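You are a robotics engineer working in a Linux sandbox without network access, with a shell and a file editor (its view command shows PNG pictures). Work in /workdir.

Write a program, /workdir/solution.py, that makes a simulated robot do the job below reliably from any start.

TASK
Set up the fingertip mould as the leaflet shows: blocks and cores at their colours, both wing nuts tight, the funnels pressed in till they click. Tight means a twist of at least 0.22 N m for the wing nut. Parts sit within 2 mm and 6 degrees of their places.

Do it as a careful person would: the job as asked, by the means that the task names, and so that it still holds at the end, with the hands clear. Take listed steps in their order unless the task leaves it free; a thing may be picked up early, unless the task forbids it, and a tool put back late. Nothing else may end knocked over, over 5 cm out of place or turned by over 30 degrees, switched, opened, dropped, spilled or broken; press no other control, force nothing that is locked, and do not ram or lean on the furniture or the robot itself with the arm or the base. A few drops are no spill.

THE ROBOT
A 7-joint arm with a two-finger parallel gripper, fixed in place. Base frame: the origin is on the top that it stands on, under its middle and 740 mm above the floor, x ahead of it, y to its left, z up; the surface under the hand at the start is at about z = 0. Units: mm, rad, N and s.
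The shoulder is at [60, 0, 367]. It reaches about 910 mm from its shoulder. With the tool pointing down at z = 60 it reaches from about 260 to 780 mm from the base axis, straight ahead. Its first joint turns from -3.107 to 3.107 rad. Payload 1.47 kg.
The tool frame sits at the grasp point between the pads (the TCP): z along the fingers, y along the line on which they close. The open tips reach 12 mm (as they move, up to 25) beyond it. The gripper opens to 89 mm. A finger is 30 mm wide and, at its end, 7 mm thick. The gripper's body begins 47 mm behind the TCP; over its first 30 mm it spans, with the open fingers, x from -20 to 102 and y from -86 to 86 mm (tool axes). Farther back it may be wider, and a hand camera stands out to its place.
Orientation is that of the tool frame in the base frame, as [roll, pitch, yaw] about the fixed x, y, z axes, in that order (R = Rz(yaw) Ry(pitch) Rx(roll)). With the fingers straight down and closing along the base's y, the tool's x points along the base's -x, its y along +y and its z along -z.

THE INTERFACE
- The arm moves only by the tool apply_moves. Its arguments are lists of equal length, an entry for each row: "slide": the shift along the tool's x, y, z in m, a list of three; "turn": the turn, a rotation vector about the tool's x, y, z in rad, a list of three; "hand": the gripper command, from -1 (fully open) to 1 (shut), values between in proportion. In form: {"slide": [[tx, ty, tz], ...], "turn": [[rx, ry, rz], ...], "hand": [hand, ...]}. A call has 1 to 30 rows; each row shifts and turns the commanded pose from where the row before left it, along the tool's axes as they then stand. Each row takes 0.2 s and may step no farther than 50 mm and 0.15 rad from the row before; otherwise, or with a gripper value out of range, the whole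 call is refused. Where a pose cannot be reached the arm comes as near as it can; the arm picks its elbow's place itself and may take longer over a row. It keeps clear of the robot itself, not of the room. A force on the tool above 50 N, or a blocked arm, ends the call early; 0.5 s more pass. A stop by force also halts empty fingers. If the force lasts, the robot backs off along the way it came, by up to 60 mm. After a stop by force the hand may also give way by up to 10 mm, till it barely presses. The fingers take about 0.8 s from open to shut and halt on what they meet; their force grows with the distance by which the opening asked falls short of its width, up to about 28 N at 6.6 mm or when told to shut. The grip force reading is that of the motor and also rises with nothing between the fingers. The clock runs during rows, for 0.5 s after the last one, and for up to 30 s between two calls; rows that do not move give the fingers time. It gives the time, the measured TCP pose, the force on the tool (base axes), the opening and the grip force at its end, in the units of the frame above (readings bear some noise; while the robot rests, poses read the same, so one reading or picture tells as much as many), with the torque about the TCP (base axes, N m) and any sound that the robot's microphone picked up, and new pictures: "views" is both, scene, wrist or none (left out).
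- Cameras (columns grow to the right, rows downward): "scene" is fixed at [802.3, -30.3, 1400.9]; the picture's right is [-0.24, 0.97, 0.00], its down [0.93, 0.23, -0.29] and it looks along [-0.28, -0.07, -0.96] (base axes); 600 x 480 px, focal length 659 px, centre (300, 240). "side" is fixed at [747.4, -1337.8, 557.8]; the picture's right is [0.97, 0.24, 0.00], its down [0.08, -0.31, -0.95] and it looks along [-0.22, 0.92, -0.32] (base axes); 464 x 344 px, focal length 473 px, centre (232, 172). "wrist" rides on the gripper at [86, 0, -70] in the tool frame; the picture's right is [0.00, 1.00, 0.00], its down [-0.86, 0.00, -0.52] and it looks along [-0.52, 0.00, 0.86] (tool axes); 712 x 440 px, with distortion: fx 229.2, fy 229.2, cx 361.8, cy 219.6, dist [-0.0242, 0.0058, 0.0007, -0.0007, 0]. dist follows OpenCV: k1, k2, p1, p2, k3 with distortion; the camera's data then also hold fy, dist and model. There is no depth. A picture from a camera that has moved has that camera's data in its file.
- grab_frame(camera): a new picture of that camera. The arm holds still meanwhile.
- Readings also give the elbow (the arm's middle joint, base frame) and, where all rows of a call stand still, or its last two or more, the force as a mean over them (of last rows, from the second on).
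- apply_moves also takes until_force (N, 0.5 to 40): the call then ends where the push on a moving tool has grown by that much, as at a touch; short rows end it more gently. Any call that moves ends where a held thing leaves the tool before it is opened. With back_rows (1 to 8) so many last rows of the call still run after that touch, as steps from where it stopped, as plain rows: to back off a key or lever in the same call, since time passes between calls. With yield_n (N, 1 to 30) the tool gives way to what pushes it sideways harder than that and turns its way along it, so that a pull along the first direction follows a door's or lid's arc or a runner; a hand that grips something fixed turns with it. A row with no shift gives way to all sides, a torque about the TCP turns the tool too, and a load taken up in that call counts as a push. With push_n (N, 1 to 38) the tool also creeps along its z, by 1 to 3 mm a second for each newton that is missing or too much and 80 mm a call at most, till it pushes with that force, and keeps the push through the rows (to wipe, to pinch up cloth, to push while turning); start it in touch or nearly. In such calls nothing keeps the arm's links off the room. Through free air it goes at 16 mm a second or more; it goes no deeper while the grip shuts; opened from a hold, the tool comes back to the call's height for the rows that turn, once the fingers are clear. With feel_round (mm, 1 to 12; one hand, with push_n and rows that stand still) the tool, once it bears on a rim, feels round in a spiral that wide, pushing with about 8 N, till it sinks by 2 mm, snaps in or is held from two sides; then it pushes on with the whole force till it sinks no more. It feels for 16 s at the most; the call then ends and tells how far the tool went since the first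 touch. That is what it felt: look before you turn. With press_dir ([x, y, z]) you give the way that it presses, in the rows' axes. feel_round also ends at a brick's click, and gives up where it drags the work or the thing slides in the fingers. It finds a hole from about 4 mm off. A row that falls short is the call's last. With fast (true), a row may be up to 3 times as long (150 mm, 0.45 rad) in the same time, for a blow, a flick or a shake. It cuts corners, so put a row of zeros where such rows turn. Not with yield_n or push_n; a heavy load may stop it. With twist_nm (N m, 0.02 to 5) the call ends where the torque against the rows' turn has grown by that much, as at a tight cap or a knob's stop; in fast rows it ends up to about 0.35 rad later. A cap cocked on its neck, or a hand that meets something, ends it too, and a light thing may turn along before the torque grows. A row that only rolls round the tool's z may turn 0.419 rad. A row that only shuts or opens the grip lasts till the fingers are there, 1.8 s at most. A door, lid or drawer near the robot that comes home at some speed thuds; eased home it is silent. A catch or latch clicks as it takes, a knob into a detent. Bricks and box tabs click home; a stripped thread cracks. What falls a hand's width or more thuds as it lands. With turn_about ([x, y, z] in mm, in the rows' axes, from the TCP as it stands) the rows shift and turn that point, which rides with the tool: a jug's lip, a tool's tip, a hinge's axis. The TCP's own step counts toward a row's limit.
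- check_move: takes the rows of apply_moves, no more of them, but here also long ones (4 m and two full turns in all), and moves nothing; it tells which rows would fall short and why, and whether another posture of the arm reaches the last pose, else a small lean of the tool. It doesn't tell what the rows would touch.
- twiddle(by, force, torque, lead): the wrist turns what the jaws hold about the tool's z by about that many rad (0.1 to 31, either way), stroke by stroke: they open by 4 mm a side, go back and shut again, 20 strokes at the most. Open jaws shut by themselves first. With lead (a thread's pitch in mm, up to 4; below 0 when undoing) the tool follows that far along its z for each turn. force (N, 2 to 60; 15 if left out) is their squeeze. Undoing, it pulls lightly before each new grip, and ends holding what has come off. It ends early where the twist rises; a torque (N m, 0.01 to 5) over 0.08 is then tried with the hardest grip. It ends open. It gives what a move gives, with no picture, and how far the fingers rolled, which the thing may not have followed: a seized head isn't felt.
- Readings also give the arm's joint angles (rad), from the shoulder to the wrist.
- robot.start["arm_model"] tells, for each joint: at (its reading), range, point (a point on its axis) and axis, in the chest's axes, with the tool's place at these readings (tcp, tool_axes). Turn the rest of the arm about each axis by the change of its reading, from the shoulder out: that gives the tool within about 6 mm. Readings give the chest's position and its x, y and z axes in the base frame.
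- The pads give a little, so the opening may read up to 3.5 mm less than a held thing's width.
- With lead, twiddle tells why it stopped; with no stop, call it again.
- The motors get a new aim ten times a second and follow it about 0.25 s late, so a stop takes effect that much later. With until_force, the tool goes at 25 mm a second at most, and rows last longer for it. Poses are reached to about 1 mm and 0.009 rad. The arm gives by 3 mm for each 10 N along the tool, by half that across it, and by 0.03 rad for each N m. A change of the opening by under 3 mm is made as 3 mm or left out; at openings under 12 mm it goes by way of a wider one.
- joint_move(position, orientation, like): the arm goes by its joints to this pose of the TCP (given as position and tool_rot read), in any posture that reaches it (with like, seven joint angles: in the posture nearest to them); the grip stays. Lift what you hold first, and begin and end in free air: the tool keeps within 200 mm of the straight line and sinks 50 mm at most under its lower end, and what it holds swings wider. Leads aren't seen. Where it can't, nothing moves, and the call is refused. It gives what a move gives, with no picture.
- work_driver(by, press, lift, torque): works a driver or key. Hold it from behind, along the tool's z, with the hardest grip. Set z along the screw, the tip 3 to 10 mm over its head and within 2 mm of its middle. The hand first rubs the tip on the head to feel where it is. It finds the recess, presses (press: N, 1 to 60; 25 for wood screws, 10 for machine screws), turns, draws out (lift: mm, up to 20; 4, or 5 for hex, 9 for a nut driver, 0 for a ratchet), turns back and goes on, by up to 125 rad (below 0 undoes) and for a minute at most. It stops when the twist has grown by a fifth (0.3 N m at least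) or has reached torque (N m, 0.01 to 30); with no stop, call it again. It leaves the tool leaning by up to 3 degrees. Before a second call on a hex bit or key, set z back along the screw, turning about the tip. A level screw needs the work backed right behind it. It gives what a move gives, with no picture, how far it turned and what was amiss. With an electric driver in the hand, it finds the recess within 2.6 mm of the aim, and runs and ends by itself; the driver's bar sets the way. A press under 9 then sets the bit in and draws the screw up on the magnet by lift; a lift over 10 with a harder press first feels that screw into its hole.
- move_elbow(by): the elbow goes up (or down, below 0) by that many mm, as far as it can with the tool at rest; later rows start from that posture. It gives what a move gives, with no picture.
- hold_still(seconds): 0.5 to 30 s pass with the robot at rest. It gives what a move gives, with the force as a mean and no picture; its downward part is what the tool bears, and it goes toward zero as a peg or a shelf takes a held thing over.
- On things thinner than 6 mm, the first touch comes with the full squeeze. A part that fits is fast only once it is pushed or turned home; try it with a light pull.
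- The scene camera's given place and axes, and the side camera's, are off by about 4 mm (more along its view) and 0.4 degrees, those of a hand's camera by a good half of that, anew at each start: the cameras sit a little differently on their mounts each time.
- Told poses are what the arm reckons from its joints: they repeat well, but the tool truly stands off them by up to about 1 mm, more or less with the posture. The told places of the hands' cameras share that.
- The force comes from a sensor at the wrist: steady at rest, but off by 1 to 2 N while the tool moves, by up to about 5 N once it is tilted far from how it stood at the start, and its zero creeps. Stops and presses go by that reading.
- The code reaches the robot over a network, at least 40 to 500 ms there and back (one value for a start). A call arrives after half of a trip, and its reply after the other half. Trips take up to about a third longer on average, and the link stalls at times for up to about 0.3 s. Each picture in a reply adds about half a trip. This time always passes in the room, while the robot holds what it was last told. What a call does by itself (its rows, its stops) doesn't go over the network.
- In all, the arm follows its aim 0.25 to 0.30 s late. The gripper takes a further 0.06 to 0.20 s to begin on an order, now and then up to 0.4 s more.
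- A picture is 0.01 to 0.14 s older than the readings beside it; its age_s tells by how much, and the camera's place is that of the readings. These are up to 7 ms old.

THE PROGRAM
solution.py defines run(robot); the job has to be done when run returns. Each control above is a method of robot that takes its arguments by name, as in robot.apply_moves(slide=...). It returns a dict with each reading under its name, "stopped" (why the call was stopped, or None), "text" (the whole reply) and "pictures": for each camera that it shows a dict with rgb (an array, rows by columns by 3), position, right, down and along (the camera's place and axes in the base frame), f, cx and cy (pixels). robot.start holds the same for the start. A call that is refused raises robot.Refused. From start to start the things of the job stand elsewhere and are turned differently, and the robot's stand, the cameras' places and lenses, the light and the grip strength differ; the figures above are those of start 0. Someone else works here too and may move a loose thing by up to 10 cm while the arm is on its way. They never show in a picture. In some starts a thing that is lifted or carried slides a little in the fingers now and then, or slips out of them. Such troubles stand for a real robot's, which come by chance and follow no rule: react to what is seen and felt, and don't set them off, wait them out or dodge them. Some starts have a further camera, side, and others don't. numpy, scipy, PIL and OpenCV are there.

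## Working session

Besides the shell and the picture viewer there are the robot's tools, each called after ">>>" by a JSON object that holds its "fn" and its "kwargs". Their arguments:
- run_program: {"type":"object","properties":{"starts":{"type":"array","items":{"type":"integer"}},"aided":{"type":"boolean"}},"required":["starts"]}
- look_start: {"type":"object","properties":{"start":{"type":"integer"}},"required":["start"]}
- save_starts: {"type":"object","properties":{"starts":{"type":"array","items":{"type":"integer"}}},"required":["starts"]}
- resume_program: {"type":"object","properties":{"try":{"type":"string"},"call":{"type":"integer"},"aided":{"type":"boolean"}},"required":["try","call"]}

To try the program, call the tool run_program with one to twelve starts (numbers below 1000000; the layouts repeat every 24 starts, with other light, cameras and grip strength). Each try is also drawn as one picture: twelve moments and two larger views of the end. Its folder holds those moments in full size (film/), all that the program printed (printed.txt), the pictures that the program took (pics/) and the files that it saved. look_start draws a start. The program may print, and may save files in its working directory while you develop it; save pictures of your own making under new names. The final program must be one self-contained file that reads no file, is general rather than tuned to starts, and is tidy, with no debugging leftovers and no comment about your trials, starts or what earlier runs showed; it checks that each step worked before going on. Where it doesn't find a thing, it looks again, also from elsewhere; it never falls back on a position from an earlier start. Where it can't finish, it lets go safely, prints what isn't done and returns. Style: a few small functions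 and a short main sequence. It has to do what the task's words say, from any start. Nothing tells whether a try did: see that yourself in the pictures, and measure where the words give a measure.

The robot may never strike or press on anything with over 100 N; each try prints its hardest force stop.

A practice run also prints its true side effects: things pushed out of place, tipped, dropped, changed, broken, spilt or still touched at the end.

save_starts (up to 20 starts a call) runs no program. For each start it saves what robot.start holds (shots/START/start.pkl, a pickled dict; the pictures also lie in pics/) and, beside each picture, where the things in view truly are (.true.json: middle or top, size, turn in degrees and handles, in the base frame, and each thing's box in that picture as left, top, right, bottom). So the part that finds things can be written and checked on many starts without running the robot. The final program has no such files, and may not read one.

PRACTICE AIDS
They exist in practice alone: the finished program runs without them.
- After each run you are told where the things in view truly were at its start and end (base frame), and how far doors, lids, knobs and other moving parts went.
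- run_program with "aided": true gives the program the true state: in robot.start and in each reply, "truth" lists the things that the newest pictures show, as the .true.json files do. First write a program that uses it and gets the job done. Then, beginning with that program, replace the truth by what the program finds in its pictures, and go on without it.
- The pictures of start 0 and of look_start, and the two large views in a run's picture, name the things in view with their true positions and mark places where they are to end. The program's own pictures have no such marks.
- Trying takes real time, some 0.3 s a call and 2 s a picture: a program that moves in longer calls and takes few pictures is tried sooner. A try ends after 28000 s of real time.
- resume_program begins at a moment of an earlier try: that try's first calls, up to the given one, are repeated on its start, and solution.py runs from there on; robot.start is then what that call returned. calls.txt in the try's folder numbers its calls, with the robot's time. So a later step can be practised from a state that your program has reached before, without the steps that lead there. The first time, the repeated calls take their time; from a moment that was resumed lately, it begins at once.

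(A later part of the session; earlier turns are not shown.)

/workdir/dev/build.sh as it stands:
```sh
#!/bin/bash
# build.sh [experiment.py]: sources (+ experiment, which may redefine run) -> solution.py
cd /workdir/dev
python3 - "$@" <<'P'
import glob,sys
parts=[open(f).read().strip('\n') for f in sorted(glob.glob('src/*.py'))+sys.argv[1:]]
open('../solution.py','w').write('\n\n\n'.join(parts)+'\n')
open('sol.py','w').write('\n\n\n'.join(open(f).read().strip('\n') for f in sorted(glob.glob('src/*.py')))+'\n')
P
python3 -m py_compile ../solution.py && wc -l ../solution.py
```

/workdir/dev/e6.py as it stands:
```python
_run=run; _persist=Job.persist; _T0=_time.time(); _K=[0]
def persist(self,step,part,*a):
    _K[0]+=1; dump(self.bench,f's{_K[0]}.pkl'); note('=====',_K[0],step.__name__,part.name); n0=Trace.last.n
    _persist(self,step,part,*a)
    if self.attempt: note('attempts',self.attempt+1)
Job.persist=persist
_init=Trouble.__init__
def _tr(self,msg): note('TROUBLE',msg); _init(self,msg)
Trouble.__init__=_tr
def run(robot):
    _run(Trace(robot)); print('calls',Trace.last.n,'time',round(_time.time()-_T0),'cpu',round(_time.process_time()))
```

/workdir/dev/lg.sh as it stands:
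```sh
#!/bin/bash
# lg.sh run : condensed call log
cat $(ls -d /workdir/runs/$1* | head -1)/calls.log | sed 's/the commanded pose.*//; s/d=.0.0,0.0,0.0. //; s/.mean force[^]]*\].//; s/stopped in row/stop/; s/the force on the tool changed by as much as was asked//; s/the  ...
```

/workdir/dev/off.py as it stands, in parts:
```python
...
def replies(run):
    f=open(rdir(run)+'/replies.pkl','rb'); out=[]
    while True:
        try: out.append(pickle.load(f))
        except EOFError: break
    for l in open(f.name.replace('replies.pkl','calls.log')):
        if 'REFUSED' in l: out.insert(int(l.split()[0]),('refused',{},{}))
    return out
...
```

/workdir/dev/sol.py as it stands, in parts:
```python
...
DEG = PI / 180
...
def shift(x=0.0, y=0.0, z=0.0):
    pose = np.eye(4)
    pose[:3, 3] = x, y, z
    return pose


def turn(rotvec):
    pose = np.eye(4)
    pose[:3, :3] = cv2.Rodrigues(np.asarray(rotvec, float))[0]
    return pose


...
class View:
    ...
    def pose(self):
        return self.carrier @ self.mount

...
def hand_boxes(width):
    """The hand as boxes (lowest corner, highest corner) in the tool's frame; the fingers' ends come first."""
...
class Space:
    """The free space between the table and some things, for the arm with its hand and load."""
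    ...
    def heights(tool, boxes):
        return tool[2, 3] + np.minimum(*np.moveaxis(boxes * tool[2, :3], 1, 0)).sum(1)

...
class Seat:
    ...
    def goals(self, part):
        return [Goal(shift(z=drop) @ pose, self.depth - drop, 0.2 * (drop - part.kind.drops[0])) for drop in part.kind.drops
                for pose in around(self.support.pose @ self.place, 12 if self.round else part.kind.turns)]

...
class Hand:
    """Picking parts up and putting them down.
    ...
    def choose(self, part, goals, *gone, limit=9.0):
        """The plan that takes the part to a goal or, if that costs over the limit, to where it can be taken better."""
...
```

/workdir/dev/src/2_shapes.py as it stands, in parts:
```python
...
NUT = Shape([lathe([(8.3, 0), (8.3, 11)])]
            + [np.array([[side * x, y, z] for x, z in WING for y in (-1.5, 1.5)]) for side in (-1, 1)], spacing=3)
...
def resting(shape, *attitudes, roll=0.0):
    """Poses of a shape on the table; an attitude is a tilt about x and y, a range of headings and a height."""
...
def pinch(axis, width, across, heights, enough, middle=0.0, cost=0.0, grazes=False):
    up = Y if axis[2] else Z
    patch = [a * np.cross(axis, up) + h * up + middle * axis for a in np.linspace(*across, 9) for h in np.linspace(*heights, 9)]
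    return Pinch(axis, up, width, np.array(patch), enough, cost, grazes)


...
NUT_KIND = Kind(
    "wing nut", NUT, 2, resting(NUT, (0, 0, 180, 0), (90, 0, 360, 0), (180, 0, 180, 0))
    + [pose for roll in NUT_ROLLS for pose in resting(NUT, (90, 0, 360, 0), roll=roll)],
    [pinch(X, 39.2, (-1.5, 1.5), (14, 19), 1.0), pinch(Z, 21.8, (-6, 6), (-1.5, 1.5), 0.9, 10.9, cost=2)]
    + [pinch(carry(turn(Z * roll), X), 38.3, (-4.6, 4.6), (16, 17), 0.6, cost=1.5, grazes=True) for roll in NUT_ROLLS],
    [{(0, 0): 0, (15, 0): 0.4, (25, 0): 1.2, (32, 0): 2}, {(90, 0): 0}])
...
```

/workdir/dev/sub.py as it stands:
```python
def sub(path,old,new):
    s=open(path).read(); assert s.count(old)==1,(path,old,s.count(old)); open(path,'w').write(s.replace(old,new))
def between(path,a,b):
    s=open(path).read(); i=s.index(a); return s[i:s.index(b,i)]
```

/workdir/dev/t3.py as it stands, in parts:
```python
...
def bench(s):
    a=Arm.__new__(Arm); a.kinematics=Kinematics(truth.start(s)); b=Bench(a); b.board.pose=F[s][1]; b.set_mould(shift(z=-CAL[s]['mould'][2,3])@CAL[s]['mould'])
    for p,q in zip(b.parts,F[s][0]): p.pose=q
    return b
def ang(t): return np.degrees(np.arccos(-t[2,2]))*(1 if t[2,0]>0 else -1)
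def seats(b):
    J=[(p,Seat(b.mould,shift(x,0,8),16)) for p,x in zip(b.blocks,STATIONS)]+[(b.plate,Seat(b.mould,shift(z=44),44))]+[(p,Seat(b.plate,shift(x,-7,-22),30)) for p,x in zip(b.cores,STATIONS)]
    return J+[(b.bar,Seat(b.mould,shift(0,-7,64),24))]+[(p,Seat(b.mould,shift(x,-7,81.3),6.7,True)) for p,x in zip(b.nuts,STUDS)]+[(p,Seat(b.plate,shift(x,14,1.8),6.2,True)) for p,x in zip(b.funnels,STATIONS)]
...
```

```bash
cd /workdir/dev; python3 - <<'E'
from sub import *
p='src/2_shapes.py'
sub(p,'resting(NUT, (0, 0, 180, 0), (90, 0, 360, 0), (180, 0, 180, 0))','resting(NUT, (0, 0, 180, 0), (90, 0, 360, 0), (118, 0, 360, 0), (180, 0, 180, 0))')
sub(p,'''    [pinch(X, 39.2, (-1.5, 1.5), (14, 19), 1.0), pinch(Z, 21.8, (-6, 6), (-1.5, 1.5), 0.9, 10.9, cost=2)]
''','''    [pinch(X, 39.2, (-1.5, 1.5), (14, 19), 1.0), pinch(Z, 21.8, (-6, 6), (-1.5, 1.5), 0.9, 10.9, cost=2),
     pinch(X, 39.2, (-1, 1), (15.5, 16.5), 0.6, cost=1.5, grazes=True)]
''')
E
./build.sh; cat > t9.py <<'E'
from t3 import *
b=bench(9); h=Hand(b.arm,b)
for p,seat in seats(b)[:9]: p.pose=seat.support.pose@seat.place; p.placed=True
for f in b.funnels: f.pose=None
p,seat=seats(b)[9]
rs=np.random.default_rng(0)
for tilt,roll in ((118,0),(90,17.5),(180,0),(90,0)):
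  out=''
  for xy in [(163,-314),(203,399),(374,-264),(600,-250)]:
    for k in range(2):
        p.pose=shift(*xy)@turn(Z*rs.uniform(0,7))@resting(NUT,(tilt,0,1,0),roll=roll*DEG)[0]
        t=time.time(); goals=seat.goals(p); pl=h.choose(p,goals)
        if pl is None: out+=' None'; continue
        T=p.pose@pl.grasp
        out+=f' |{"D" if pl.goal in goals else "s"}{pl.cost:.1f} w{pl.width:.0f} {ang(T):.0f},{ang(pl.goal.pose@pl.grasp):.0f} t{np.degrees(np.arccos(min(1,pl.goal.pose[2,2]))):.0f} z{Space.heights(T,hand_boxes(pl.width)).min():.1f} {time.time()-t:.0f}s'
  print(tilt,roll,out)
E
python3 t9.py
```

```text
1713 ../solution.py
118 0  |s10.6 w39 58,-35 t25 z0.1 6s |s9.9 w39 58,-35 t25 z0.1 7s |s10.9 w39 51,-36 t32 z0.1 6s |s10.2 w39 58,-35 t25 z0.1 7s None None |s10.4 w39 58,-35 t25 z0.1 8s |s10.5 w39 58,-35 t25 z0.1 8s
90 17.5  |s6.5 w38 -0,60 t32 z-0.2 11s |s6.4 w38 -0,60 t32 z-0.2 8s |s6.1 w38 -0,60 t32 z-0.2 9s |s6.1 w38 -0,60 t32 z-0.2 10s |s4.2 w22 10,-8 t90 z2.1 4s |s8.2 w38 -0,60 t32 z-0.2 2s |s6.8 w38 -0,60 t32 z-0.2 12s |s6.8 w38 -0,60 t32 z-0.2 5s
180 0  None None None None None None None None
90 0  |D5.5 w39 30,-60 t0 z2.3 1s |D5.2 w39 -30,60 t0 z2.3 2s |D5.1 w39 -30,60 t0 z2.3 1s |D5.1 w39 -30,60 t0 z2.3 1s |D5.2 w39 -30,60 t0 z2.3 1s |D4.9 w39 -30,60 t0 z2.3 1s |D4.9 w39 -30,60 t0 z2.3 1s |s1.6 w39 -0,-0 t90 z1.8 4s
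```

```bash
cd /workdir/dev; ./build.sh trace.py e6.py
```

```text
1776 ../solution.py
```

>>> {"fn": "run_program", "kwargs": {"starts": [3,5,6,7,10,11,13,14], "aided": true}}

```text
start 3: the program ran to its end; ended at 1356 s after 779 calls; force stops 0; side effects: none; picture: runs/041_start3/film.png
truly, at the start (base frame, mm): cavity block middle [224.0, -129.0, 18.0], turned -142.0 degrees; finger core middle [358.0, 85.0, 21.0], turned -23.0 degrees; cavity block middle [205.0, 73.0, 18.0], turned -62.0 degrees; finger core middle [391.0, 230.0, 21.0], turned -118.0 degrees; cavity block middle [268.0, -215.0, 18.0], turned -165.0 degrees; finger core middle [293.0, 103.0, 25.0], turned -45.0 degrees; core plate middle [421.0, 110.0, 16.0], turned -45.0 degrees; keeper bar middle [704.0, -173.0, 17.0], turned -45.0 degrees; wing nut middle [413.0, -184.0, 9.0], turned 78.0 degrees; wing nut middle [423.0, -401.0, 9.0], turned 14.0 degrees; pouring funnel middle [414.0, -273.0, 11.0], turned -113.0 degrees; pouring funnel middle [670.0, -313.0, 11.0], turned 64.0 degrees; pouring funnel middle [730.0, -334.0, 36.0], turned -45.0 degrees
truly, at the end (base frame, mm): cavity block middle [438.0, -71.0, 26.0], turned 135.0 degrees; finger core middle [433.0, -76.0, 43.0], turned -45.0 degrees; cavity block middle [481.0, -113.0, 26.0], turned -45.0 degrees; finger core middle [475.0, -118.0, 43.0], turned -45.0 degrees; cavity block middle [523.0, -155.0, 26.0], turned 135.0 degrees; finger core middle [518.0, -161.0, 43.0], turned -45.0 degrees; core plate middle [481.0, -113.0, 48.0], turned -45.0 degrees; keeper bar middle [476.0, -118.0, 69.0], turned 135.0 degrees; wing nut middle [400.0, -42.0, 85.0], turned -72.0 degrees; wing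 nut middle [552.0, -194.0, 85.0], turned 124.0 degrees; pouring funnel middle [448.0, -61.0, 74.0], turned 5.0 degrees; pouring funnel middle [490.0, -103.0, 74.0], turned -109.0 degrees; pouring funnel middle [533.0, -146.0, 74.0], turned -29.0 degrees; leaflet middle [645.0, 96.0, 133.0], turned -45.0 degrees
yellow block: the part slipped out of the fingers
funnel: the part slipped out of the fingers
funnel: the part slipped out of the fingers
The mould is set up.
calls 779 time 1277 cpu 141

start 5: the program ran to its end; ended at 1127 s after 633 calls; force stops 0; side effects: none; picture: runs/041_start5/film.png
truly, at the start (base frame, mm): cavity block middle [221.0, -56.0, 18.0], turned -91.0 degrees; finger core middle [202.0, -144.0, 21.0], turned -41.0 degrees; cavity block middle [230.0, 15.0, 18.0], turned -101.0 degrees; finger core middle [321.0, 125.0, 21.0], turned -133.0 degrees; cavity block middle [123.0, -190.0, 18.0], turned 32.0 degrees; finger core middle [330.0, -35.0, 25.0], turned -90.0 degrees; core plate middle [425.0, -120.0, 16.0], turned -90.0 degrees; keeper bar middle [425.0, -520.0, 17.0], turned -90.0 degrees; wing nut middle [160.0, -394.0, 9.0], turned -138.0 degrees; wing nut middle [257.0, -548.0, 9.0], turned 167.0 degrees; pouring funnel middle [280.0, -495.0, 11.0], turned 174.0 degrees; pouring funnel middle [282.0, -625.0, 11.0], turned -113.0 degrees; pouring funnel middle [183.0, -756.0, 11.0], turned -144.0 degrees; leaflet middle [578.0, -291.0, 133.0], turned -92.0 degrees
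truly, at the end (base frame, mm): cavity block middle [311.0, -260.0, 26.0], turned -90.0 degrees; finger core middle [303.0, -260.0, 43.0], turned -90.0 degrees; cavity block middle [311.0, -320.0, 26.0], turned 90.0 degrees; finger core middle [303.0, -319.0, 43.0], turned 89.0 degrees; cavity block middle [311.0, -380.0, 26.0], turned -90.0 degrees; finger core middle [303.0, -380.0, 43.0], turned 89.0 degrees; core plate middle [310.0, -320.0, 48.0], turned -90.0 degrees; keeper bar middle [303.0, -320.0, 69.0], turned 90.0 degrees; wing nut middle [303.0, -428.0, 85.0], turned 171.0 degrees; wing nut middle [303.0, -212.0, 85.0], turned 125.0 degrees; pouring funnel middle [324.0, -320.0, 74.0], turned 98.0 degrees; pouring funnel middle [324.0, -260.0, 74.0], turned -84.0 degrees; pouring funnel middle [324.0, -380.0, 74.0], turned -117.0 degrees; leaflet middle [578.0, -291.0, 133.0], turned -92.0 degrees
The mould is set up.
calls 633 time 1173 cpu 110

start 6: the program ran to its end; ended at 1238 s after 714 calls; force stops 2, the hardest at 60 N; side effects: none; picture: runs/041_start6/film.png
truly, at the start (base frame, mm): cavity block middle [218.0, -257.0, 18.0], turned 107.0 degrees; finger core middle [318.0, -237.0, 21.0], turned -174.0 degrees; cavity block middle [177.0, 45.0, 18.0], turned -15.0 degrees; finger core middle [272.0, 102.0, 21.0], turned -100.0 degrees; cavity block middle [263.0, -113.0, 18.0], turned 4.0 degrees; finger core middle [282.0, 6.0, 21.0], turned 112.0 degrees; core plate middle [421.0, 39.0, 16.0], turned -45.0 degrees; keeper bar middle [704.0, -244.0, 17.0], turned -45.0 degrees; wing nut middle [348.0, -395.0, 9.0], turned 130.0 degrees; wing nut middle [529.0, -485.0, 9.0], turned -103.0 degrees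; pouring funnel middle [622.0, -293.0, 11.0], turned -72.0 degrees; pouring funnel middle [586.0, -454.0, 11.0], turned 107.0 degrees; pouring funnel middle [671.0, -518.0, 11.0], turned -16.0 degrees; leaflet middle [694.0, -6.0, 133.0], turned -45.0 degrees
truly, at the end (base frame, mm): cavity block middle [439.0, -141.0, 26.0], turned 135.0 degrees; finger core middle [433.0, -146.0, 43.0], turned 135.0 degrees; cavity block middle [481.0, -184.0, 26.0], turned 135.0 degrees; finger core middle [476.0, -188.0, 43.0], turned 135.0 degrees; cavity block middle [523.0, -226.0, 26.0], turned 135.0 degrees; finger core middle [518.0, -231.0, 43.0], turned -44.0 degrees; core plate middle [481.0, -183.0, 48.0], turned -45.0 degrees; keeper bar middle [476.0, -188.0, 69.0], turned -45.0 degrees; wing nut middle [400.0, -112.0, 85.0], turned 169.0 degrees; wing nut middle [552.0, -265.0, 85.0], turned 124.0 degrees; pouring funnel middle [491.0, -173.0, 74.0], turned 177.0 degrees; pouring funnel middle [448.0, -131.0, 74.0], turned -67.0 degrees; pouring funnel middle [533.0, -216.0, 74.0], turned -47.0 degrees; leaflet middle [694.0, -6.0, 133.0], turned -45.0 degrees
yellow block: the fingers missed it
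yellow block: it did not go in
yellow block: the part slipped out of the fingers
The mould is set up.
calls 714 time 1200 cpu 105

start 7: the program ran to its end; ended at 1162 s after 624 calls; force stops 0; side effects: none; picture: runs/041_start7/film.png
truly, at the start (base frame, mm): cavity block middle [220.0, -87.0, 18.0], turned -134.0 degrees; finger core middle [350.0, -112.0, 21.0], turned -62.0 degrees; cavity block middle [178.0, 5.0, 18.0], turned -74.0 degrees; finger core middle [489.0, 45.0, 21.0], turned -33.0 degrees; cavity block middle [201.0, -164.0, 18.0], turned 170.0 degrees; finger core middle [308.0, -59.0, 21.0], turned -107.0 degrees; core plate middle [425.0, -170.0, 16.0], turned -90.0 degrees; keeper bar middle [425.0, -570.0, 17.0], turned -90.0 degrees; wing nut middle [221.0, -550.0, 9.0], turned 142.0 degrees; wing nut middle [101.0, -702.0, 9.0], turned 143.0 degrees; pouring funnel middle [206.0, -492.0, 11.0], turned -1.0 degrees; pouring funnel middle [372.0, -635.0, 11.0], turned 20.0 degrees; pouring funnel middle [194.0, -774.0, 11.0], turned -177.0 degrees
truly, at the end (base frame, mm): cavity block middle [310.0, -310.0, 26.0], turned 90.0 degrees; finger core middle [303.0, -311.0, 43.0], turned -91.0 degrees; cavity block middle [310.0, -370.0, 26.0], turned -91.0 degrees; finger core middle [303.0, -371.0, 43.0], turned -90.0 degrees; cavity block middle [311.0, -430.0, 26.0], turned -90.0 degrees; finger core middle [303.0, -430.0, 43.0], turned 90.0 degrees; core plate middle [310.0, -370.0, 48.0], turned -90.0 degrees; keeper bar middle [304.0, -370.0, 69.0], turned 90.0 degrees; wing nut middle [303.0, -478.0, 85.0], turned 77.0 degrees; wing nut middle [303.0, -262.0, 85.0], turned 121.0 degrees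; pouring funnel middle [324.0, -370.0, 74.0], turned -104.0 degrees; pouring funnel middle [324.0, -310.0, 74.0], turned -131.0 degrees; pouring funnel middle [324.0, -430.0, 74.0], turned 167.0 degrees; leaflet middle [580.0, -394.0, 133.0], turned -89.0 degrees
The mould is set up.
calls 624 time 1170 cpu 116

start 10: the program ran to its end; ended at 1473 s after 724 calls; force stops 0; side effects: none; picture: runs/041_start10/film.png
truly, at the start (base frame, mm): cavity block middle [728.0, -276.0, 18.0], turned 148.0 degrees; finger core middle [653.0, -297.0, 21.0], turned -122.0 degrees; cavity block middle [853.0, -259.0, 18.0], turned 134.0 degrees; finger core middle [585.0, -527.0, 21.0], turned -131.0 degrees; cavity block middle [679.0, -151.0, 18.0], turned -134.0 degrees; finger core middle [661.0, -350.0, 25.0], turned 135.0 degrees; core plate middle [532.0, -365.0, 16.0], turned 136.0 degrees; keeper bar middle [251.0, -74.0, 17.0], turned 135.0 degrees; wing nut middle [561.0, 9.0, 9.0], turned 16.0 degrees; wing nut middle [443.0, 124.0, 11.0], turned 131.0 degrees; pouring funnel middle [296.0, -43.0, 11.0], turned 121.0 degrees; pouring funnel middle [264.0, 101.0, 11.0], turned 92.0 degrees; pouring funnel middle [269.0, 241.0, 11.0], turned 172.0 degrees; leaflet middle [271.0, -313.0, 133.0], turned 134.0 degrees; leaflet middle [77.0, -531.0, 133.0], turned -45.0 degrees
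truly, at the end (base frame, mm): cavity block middle [516.0, -176.0, 26.0], turned 135.0 degrees; finger core middle [520.0, -171.0, 43.0], turned 134.0 degrees; cavity block middle [474.0, -135.0, 26.0], turned -45.0 degrees; finger core middle [478.0, -129.0, 43.0], turned 136.0 degrees; cavity block middle [432.0, -92.0, 26.0], turned 135.0 degrees; finger core middle [436.0, -87.0, 43.0], turned 134.0 degrees; core plate middle [473.0, -134.0, 48.0], turned 135.0 degrees; keeper bar middle [479.0, -129.0, 69.0], turned 135.0 degrees; wing nut middle [402.0, -53.0, 85.0], turned -176.0 degrees; wing nut middle [555.0, -206.0, 85.0], turned 133.0 degrees; pouring funnel middle [506.0, -186.0, 74.0], turned 55.0 degrees; pouring funnel middle [463.0, -144.0, 74.0], turned 0.0 degrees; pouring funnel middle [421.0, -102.0, 74.0], turned 3.0 degrees; leaflet middle [271.0, -313.0, 133.0], turned 134.0 degrees
yellow block: the part slipped out of the fingers
wing nut: the part slipped out of the fingers
The mould is set up.
calls 724 time 1406 cpu 130

start 11: the program ran to its end; ended at 2256 s after 907 calls; force stops 0; side effects: ft core red on the floor; picture: runs/041_start11/film.png
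truly, at the start (base frame, mm): cavity block middle [542.0, 375.0, 18.0], turned -94.0 degrees; finger core middle [599.0, 245.0, 21.0], turned 125.0 degrees; cavity block middle [642.0, 415.0, 18.0], turned -124.0 degrees; finger core middle [756.0, 368.0, 21.0], turned 129.0 degrees; cavity block middle [499.0, 204.0, 18.0], turned 73.0 degrees; finger core middle [704.0, 237.0, 25.0], turned -135.0 degrees; core plate middle [715.0, 109.0, 16.0], turned -138.0 degrees; keeper bar middle [428.0, -173.0, 17.0], turned -135.0 degrees; wing nut middle [343.0, -26.0, 8.0], turned -157.0 degrees; wing nut middle [261.0, 43.0, 9.0], turned -109.0 degrees; pouring funnel middle [430.0, -120.0, 11.0], turned -96.0 degrees; pouring funnel middle [341.0, -177.0, 11.0], turned 104.0 degrees; pouring funnel middle [372.0, -363.0, 11.0], turned -169.0 degrees
truly, at the end (base frame, mm): cavity block middle [530.0, 91.0, 26.0], turned 45.0 degrees; finger core middle [328.0, 269.0, -733.0], turned 56.0 degrees; cavity block middle [487.0, 50.0, 26.0], turned 45.0 degrees; finger core middle [483.0, 55.0, 43.0], turned -135.0 degrees; cavity block middle [446.0, 7.0, 26.0], turned 45.0 degrees; finger core middle [440.0, 12.0, 43.0], turned 45.0 degrees; core plate middle [487.0, 50.0, 48.0], turned -135.0 degrees; keeper bar middle [428.0, -173.0, 17.0], turned -135.0 degrees; wing nut middle [343.0, -26.0, 8.0], turned -157.0 degrees; wing nut middle [261.0, 43.0, 9.0], turned -109.0 degrees; pouring funnel middle [430.0, -120.0, 11.0], turned -96.0 degrees; pouring funnel middle [341.0, -177.0, 11.0], turned 104.0 degrees; pouring funnel middle [372.0, -363.0, 11.0], turned -169.0 degrees
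red core: it was not found
red core: it was not found
red core: it was not found
red core: it was not found
red core: it was not found
red core: it was not found
red core: it was not found
red core: it was not found
red core: it was not found
red core: it was not found
red core: it was not found
red core: it was not found
Stopped: gave up on the red core. Not done: hang cores, lay bar, fit nuts, fit funnels
calls 907 time 2068 cpu 668

start 13: the program ran to its end; ended at 3176 s after 1394 calls; force stops 0; side effects: none; picture: runs/041_start13/film.png
truly, at the start (base frame, mm): cavity block middle [746.0, -175.0, 18.0], turned 68.0 degrees; finger core middle [413.0, -181.0, 21.0], turned -67.0 degrees; cavity block middle [797.0, -287.0, 18.0], turned 151.0 degrees; finger core middle [736.0, -340.0, 25.0], turned -78.0 degrees; cavity block middle [686.0, 16.0, 18.0], turned -80.0 degrees; finger core middle [661.0, -279.0, 25.0], turned 135.0 degrees; core plate middle [534.0, -286.0, 16.0], turned 135.0 degrees; keeper bar middle [251.0, -3.0, 17.0], turned 135.0 degrees; wing nut middle [551.0, 212.0, 9.0], turned -77.0 degrees; wing nut middle [322.0, 158.0, 9.0], turned -8.0 degrees; pouring funnel middle [329.0, 42.0, 11.0], turned -58.0 degrees; pouring funnel middle [265.0, 117.0, 36.0], turned 135.0 degrees; pouring funnel middle [283.0, 281.0, 11.0], turned 90.0 degrees; leaflet middle [291.0, -248.0, 133.0], turned 133.0 degrees
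truly, at the end (base frame, mm): cavity block middle [516.0, -106.0, 26.0], turned -45.0 degrees; finger core middle [521.0, -101.0, 43.0], turned -44.0 degrees; cavity block middle [474.0, -63.0, 26.0], turned -45.0 degrees; finger core middle [479.0, -59.0, 43.0], turned 135.0 degrees; cavity block middle [432.0, -21.0, 26.0], turned 135.0 degrees; finger core middle [436.0, -17.0, 43.0], turned 134.0 degrees; core plate middle [474.0, -64.0, 48.0], turned 135.0 degrees; keeper bar middle [479.0, -59.0, 69.0], turned 135.0 degrees; wing nut middle [402.0, 18.0, 85.0], turned -88.0 degrees; wing nut middle [555.0, -135.0, 85.0], turned 170.0 degrees; pouring funnel middle [506.0, -116.0, 74.0], turned 46.0 degrees; pouring funnel middle [421.0, -31.0, 75.0], turned 149.0 degrees; pouring funnel middle [464.0, -74.0, 74.0], turned 79.0 degrees
funnel: it was not found
funnel: it was not found
funnel: it was not found
funnel: it was not found
funnel: it could not be made out
funnel: it was not found
funnel: it was not found
funnel: it was not found
funnel: it was not found
funnel: it was not found
funnel: it was not found
Stopped: gave up on the funnel. Not done: fit funnels
calls 1394 time 2869 cpu 800

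start 14: the program ran to its end; ended at 1212 s after 683 calls; force stops 0; side effects: none; picture: runs/041_start14/film.png
truly, at the start (base frame, mm): cavity block middle [218.0, 12.0, 18.0], turned -29.0 degrees; finger core middle [410.0, 102.0, 21.0], turned 39.0 degrees; cavity block middle [177.0, 130.0, 18.0], turned 122.0 degrees; finger core middle [249.0, 287.0, 21.0], turned -179.0 degrees; cavity block middle [310.0, 53.0, 18.0], turned 174.0 degrees; finger core middle [352.0, 156.0, 21.0], turned -15.0 degrees; core plate middle [456.0, 145.0, 16.0], turned -45.0 degrees; keeper bar middle [739.0, -138.0, 17.0], turned -45.0 degrees; wing nut middle [534.0, -258.0, 9.0], turned 116.0 degrees; wing nut middle [610.0, -388.0, 9.0], turned 176.0 degrees; pouring funnel middle [694.0, -160.0, 11.0], turned 97.0 degrees; pouring funnel middle [725.0, -193.0, 11.0], turned 176.0 degrees; pouring funnel middle [686.0, -325.0, 11.0], turned 41.0 degrees; leaflet middle [704.0, 100.0, 133.0], turned -44.0 degrees
truly, at the end (base frame, mm): cavity block middle [474.0, -36.0, 26.0], turned -44.0 degrees; finger core middle [468.0, -40.0, 43.0], turned -45.0 degrees; cavity block middle [516.0, -77.0, 26.0], turned 135.0 degrees; finger core middle [511.0, -82.0, 43.0], turned -45.0 degrees; cavity block middle [559.0, -120.0, 26.0], turned 135.0 degrees; finger core middle [553.0, -125.0, 43.0], turned 136.0 degrees; core plate middle [516.0, -78.0, 48.0], turned -45.0 degrees; keeper bar middle [511.0, -82.0, 69.0], turned 135.0 degrees; wing nut middle [588.0, -159.0, 85.0], turned 128.0 degrees; wing nut middle [435.0, -6.0, 85.0], turned 172.0 degrees; pouring funnel middle [526.0, -68.0, 74.0], turned 145.0 degrees; pouring funnel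 middle [568.0, -110.0, 74.0], turned -64.0 degrees; pouring funnel middle [483.0, -25.0, 74.0], turned -45.0 degrees; leaflet middle [704.0, 100.0, 133.0], turned -44.0 degrees
funnel: the part slipped out of the fingers
The mould is set up.
calls 683 time 1207 cpu 111
```

```bash
cd /workdir/dev; ./lg.sh 041_start11 | awk '/===== 5/,/===== 8/' | grep -v "^[0-9]* joint" | grep -v "h=[-0-9.]* -> .*\[\]$" | cut -c1-160 | head -75
```

```text
  # ===== 5 put red core
  # locate red core (([599.55, 244.44,  21.  ]), 0)
  # fit blue core 0.77 [-0.06 -0.42 -0.21] [-0.47 -0.18 -0.2 ]
  # plan red core 2 cost 0.1 w30 open46.0 rel40.0 lean 0,0 tcp[ 0.    0.   47.13] 1.1s
  # fit red core 0.95 [ 0.41 -0.51  0.04] [-0.03  0.16 -0.26]
134 n=1 d=[0,0.6,20] h=-0.03 t=[0,0,0] -> [600.4,243.7,87.3] [0.4,-0.1,0.1] [0.01,0.04,0.02] 46.1 
135 until_force=6 n=5 d=[0,0,40] h=-0.03 -> [599.7,244.3,46.8] [0.1,0.2,0.2] [-0.03,0.02,0.01] 46.1 
  # fit load 0.77 [-0.61  0.01  0.24] [-0.02  0.44 -0.01]
  # fit load 0.78 [-0.9  -0.01  0.56] [-0.04  0.75 -0.02]
138 until_force=20 n=5 d=[0,0,-45] h=1.0 -> [599.9,244.2,92.5] [0.3,-0.4,-0.5] [0.06,0.04,0.01] 29.5 
  # fit load 0.52 [-0.01 -0.02  0.01] [ 0.   -0.01 -0.  ]
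  # fit load 0.51 [-0.1  -0.03 -0.  ] [-0.   -0.45 -0.  ]
  # fit core plate 0.9 [ 0.21  0.48 -0.09] [ 0.04 -0.04 -0.07]
143 n=1 d=[-0.1,-0.5,8] h=1.0 -> [526,96.6,107.6] [-0.3,-0.3,0.3] [0.03,-0.04,0.01] 29.5 
144 until_force=10.0 n=1 d=[0,0,5] h=1.0 -> [526.1,96.4,101.9] [0.1,0,0] [0,0.01,0.01] 29.5 
145 until_force=6.0 n=9 d=[0,0,12] h=1.0 -> [526.5,97,90.3] [0.4,-0.3,-0.1] [0.04,0.06,0] 29.5 
147 n=5 d=[0,0,-60] h=0.1 -> [525.7,96.9,150] [0.1,-0.2,0] [0.04,0.02,0.01] 39.6 
  # fit core plate 0.89 [0.17 0.35 0.02] [ 0.07 -0.33 -0.12]
  # fit red core 0.74 [ 0.4   0.49 -0.02] [ 0.04  0.14 -0.02]
  # ===== 6 put yellow core
  # locate yellow core (([756.54, 367.66,  21.  ]), 0)
  # fit blue core 0.9 [-0.29 -0.54 -0.48] [0.22 0.34 0.37]
  # plan yellow core 2 cost 0.7 w30 open46.0 rel40.0 lean 23,23 tcp[ 0.    4.26 46.28] 0.2s
  # fit yellow core 0.79 [-0.16 -0.14  0.06] [-0.19  0.24 -0.02]
158 n=1 d=[-0.2,0,19.9] h=-0.03 -> [741.5,355.8,84.2] [0.5,-0.1,0.1] [0.02,0.09,0.03] 45.6 
159 until_force=6 n=5 d=[0,0,40] h=-0.03 -> [753.7,364.7,45.9] [0.2,-0.6,0.3] [0.08,0.05,0.06] 45.6 
  # fit load 0.82 [-0.34  0.02 -0.41] [-0.   -0.12 -0.04]
  # fit load 0.78 [-0.58  0.02 -0.12] [-0.02  0.21 -0.11]
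162 until_force=20 n=5 d=[17.2,0,-41.6] h=1.0 -> [753.6,365.1,91.8] [0.4,-0.6,0.2] [0.08,0.08,0.05] 30.0 
  # fit load 0.67 [-0.06  0.01 -0.04] [-0.  0.  0.]
  # fit load 0.83 [-1.02  0.05  1.33] [-0.16  1.84 -0.03]
  # fit core plate 0.72 [0.26 0.51 0.11] [-0.02 -0.   -0.03]
166 n=1 d=[-1,0.6,6.3] h=1.0 t=[0,-0.03,0] -> [485.6,52.5,108.1] [-0.3,2,-0.7] [-0.26,-0.01,0.08] 30.0 
167 until_force=10.0 n=1 d=[-1.8,0,4.7] h=1.0 -> [486.2,52.7,103.7] [0,1.6,-0.8] [-0.19,0.03,0.07] 30.0 
168 until_force=6.0 n=9 d=[-4.2,0,11.2] h=1.0 -> [486.5,52.4,97] [-0.5,1.7,0.2] [-0.24,-0.01,0.06] 30.0 ["stop 8: ; 
169 push_n=9 feel_round=3 press_dir=[-0.35,0,0.94] n=3 h=1.0 -> [484.7,52.6,81.1] [-1.1,1.1,0.8] [-0.19,-0.05,0.05] 30.0 [, 'the tool went since the first touch
171 n=5 d=[0,0,-60] h=0.1 -> [500,37.4,137.2] [-0.1,1.6,-0.8] [-0.21,0.02,0.06] 39.6 
  # fit core plate 0.87 [-0.33 -0.1  -0.17] [-0.31 -0.24  0.18]
  # fit red core 0.75 [-0.07  0.35 -0.21] [-0.09  0.02 -0.24]
  # fit yellow core 0.78 [-0.05 -0.27 -0.38] [-0.19 -0.25 -0.12]
  # ===== 7 put blue core
  # locate blue core (([704.21, 236.47,  25.  ]), 0)
  # plan blue core 2 cost 0.2 w30 open46.0 rel40.0 lean 0,0 tcp[ 0.    0.   48.13] 0.4s
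  # fit blue core 0.99 [ 0.47 -0.47  0.05] [-0.25 -0.23  0.16]
182 n=1 d=[-0.7,0,20] h=-0.03 -> [705.3,237,93.6] [0.6,-0.1,0.2] [0.01,0.09,0.01] 45.6 
183 until_force=6 n=6 d=[0,0,40] h=-0.03 -> [704.6,235.6,52.2] [0.4,-0.2,0.4] [0.02,0.06,0.01] 45.6 
  # fit load 0.86 [ 0.69 -0.02  0.33] [ 0.04  2.11 -0.04]
  # fit load 0.88 [ 1.2  -0.03  0.04] [ 0.09  2.79 -0.09]
186 until_force=20 n=5 d=[0,0,-45] h=1.0 -> [704.4,236,96.8] [-0.1,-0.2,-0.1] [0.04,-0.02,0.01] 29.5 
  # fit load 0.35 [-0.02  0.05 -0.02] [-0. -0.  0.]
  # fit load 0.49 [-0.08  0.04 -0.38] [-0.09 -3.03 -0.02]
  # fit core plate 0.86 [-0.68  0.16  0.57] [ 0.04 -0.05  0.05]
191 n=1 d=[-1.9,0.4,7.9] h=1.0 t=[0,0.05,-0] -> [439.5,12.4,108.8] [0.2,-0.7,0.1] [0.11,0.04,0.01] 29.5 
192 until_force=10.0 n=1 d=[-0.3,0,5] h=1.0 -> [439.6,12.6,103.2] [0.4,-0.5,0.2] [0.07,0.06,0.01] 29.5 
193 until_force=6.0 n=9 d=[-0.6,0,12] h=1.0 -> [439.7,12.7,100] [0.2,-0.5,0.9] [0.06,0.07,0.01] 29.5 ["stop 6: ; 
194 push_n=9 feel_round=3 press_dir=[-0.05,0,1] n=3 h=1.0 -> [438.4,13.6,77.9] [1.1,-0.7,1] [0.04,0.03,0.01] 29.5 [, 'the tool went since the first touch: [-1.7
196 n=4 d=[0,0,-60] h=0.1 -> [436.3,15.4,137.5] [0,-0.3,0.2] [0.04,0.01,0.01] 39.6 
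  # fit core plate 0.89 [-0.55  0.31  0.6 ] [ 0.02 -0.29 -0.03]
  # fit red core 0.03 [0.07 0.16 0.07] [-0.03  0.01 -0.42]
  # fit red core 0.08 [ 1.26 -1.12 -1.39] [0.08 0.08 0.56]
  # fit yellow core 0.8 [-0.51  0.88 -0.14] [ 0.05  0.05 -0.06]
  # fit blue core 0.89 [-0.29  0.49  0.17] [ 0.08  0.11 -0.34]
  # ===== 8 put red core
```

```bash
cd /workdir/dev; cat > t9.py <<'E'
from off import *
R=replies('041_start11')
for i in (185,190):
    print([t for t in R[i][2]['truth'] if t['name']=='finger core'][-1])
print(R[194][2]['text'][-600:])
E
python3 t9.py
```

```text
{'name': 'finger core', 'centre': [703.0, 237.0, 25.0], 'size': [30.0, 18.0, 42.0], 'yaw': -135.0, 'tilt': 0, 'foot_top_z': [4.0, 46.0]}
{'name': 'finger core', 'centre': [442.0, 11.0, 89.0], 'size': [30.0, 18.0, 42.0], 'yaw': 45.0, 'tilt': 0, 'foot_top_z': [68.0, 110.0]}
ool_rot: [-3.14, -0.033, -0.785]
force: [1.1, -0.7, 1.0]
mean force: [-0.07, -0.93, 6.71]
wrist_torque: [0.04, 0.03, 0.01]
grip_width: 29.5
grasp_force: 28.0
joint angles: [0.101, 0.286, -0.056, 2.594, -0.03, 0.239, 0.862]
elbow: [193.0, 9.8, 633.1]
joints allow a turn about the tool's z of: [3.142, -4.712]
the tool went since the first touch: [-1.7, 0.9, -22.1]
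chest position: [0.2, -0.1, 366.8]
chest axes: [[1.0, 0.0, 0.0], [0.0, 1.0, 0.0], [0.0, 0.0, 1.0]]
heard: thud, thud, thud
stopped in row 3: it sank and bears again, or is held from two sides; the commanded pose is now the measured one
```

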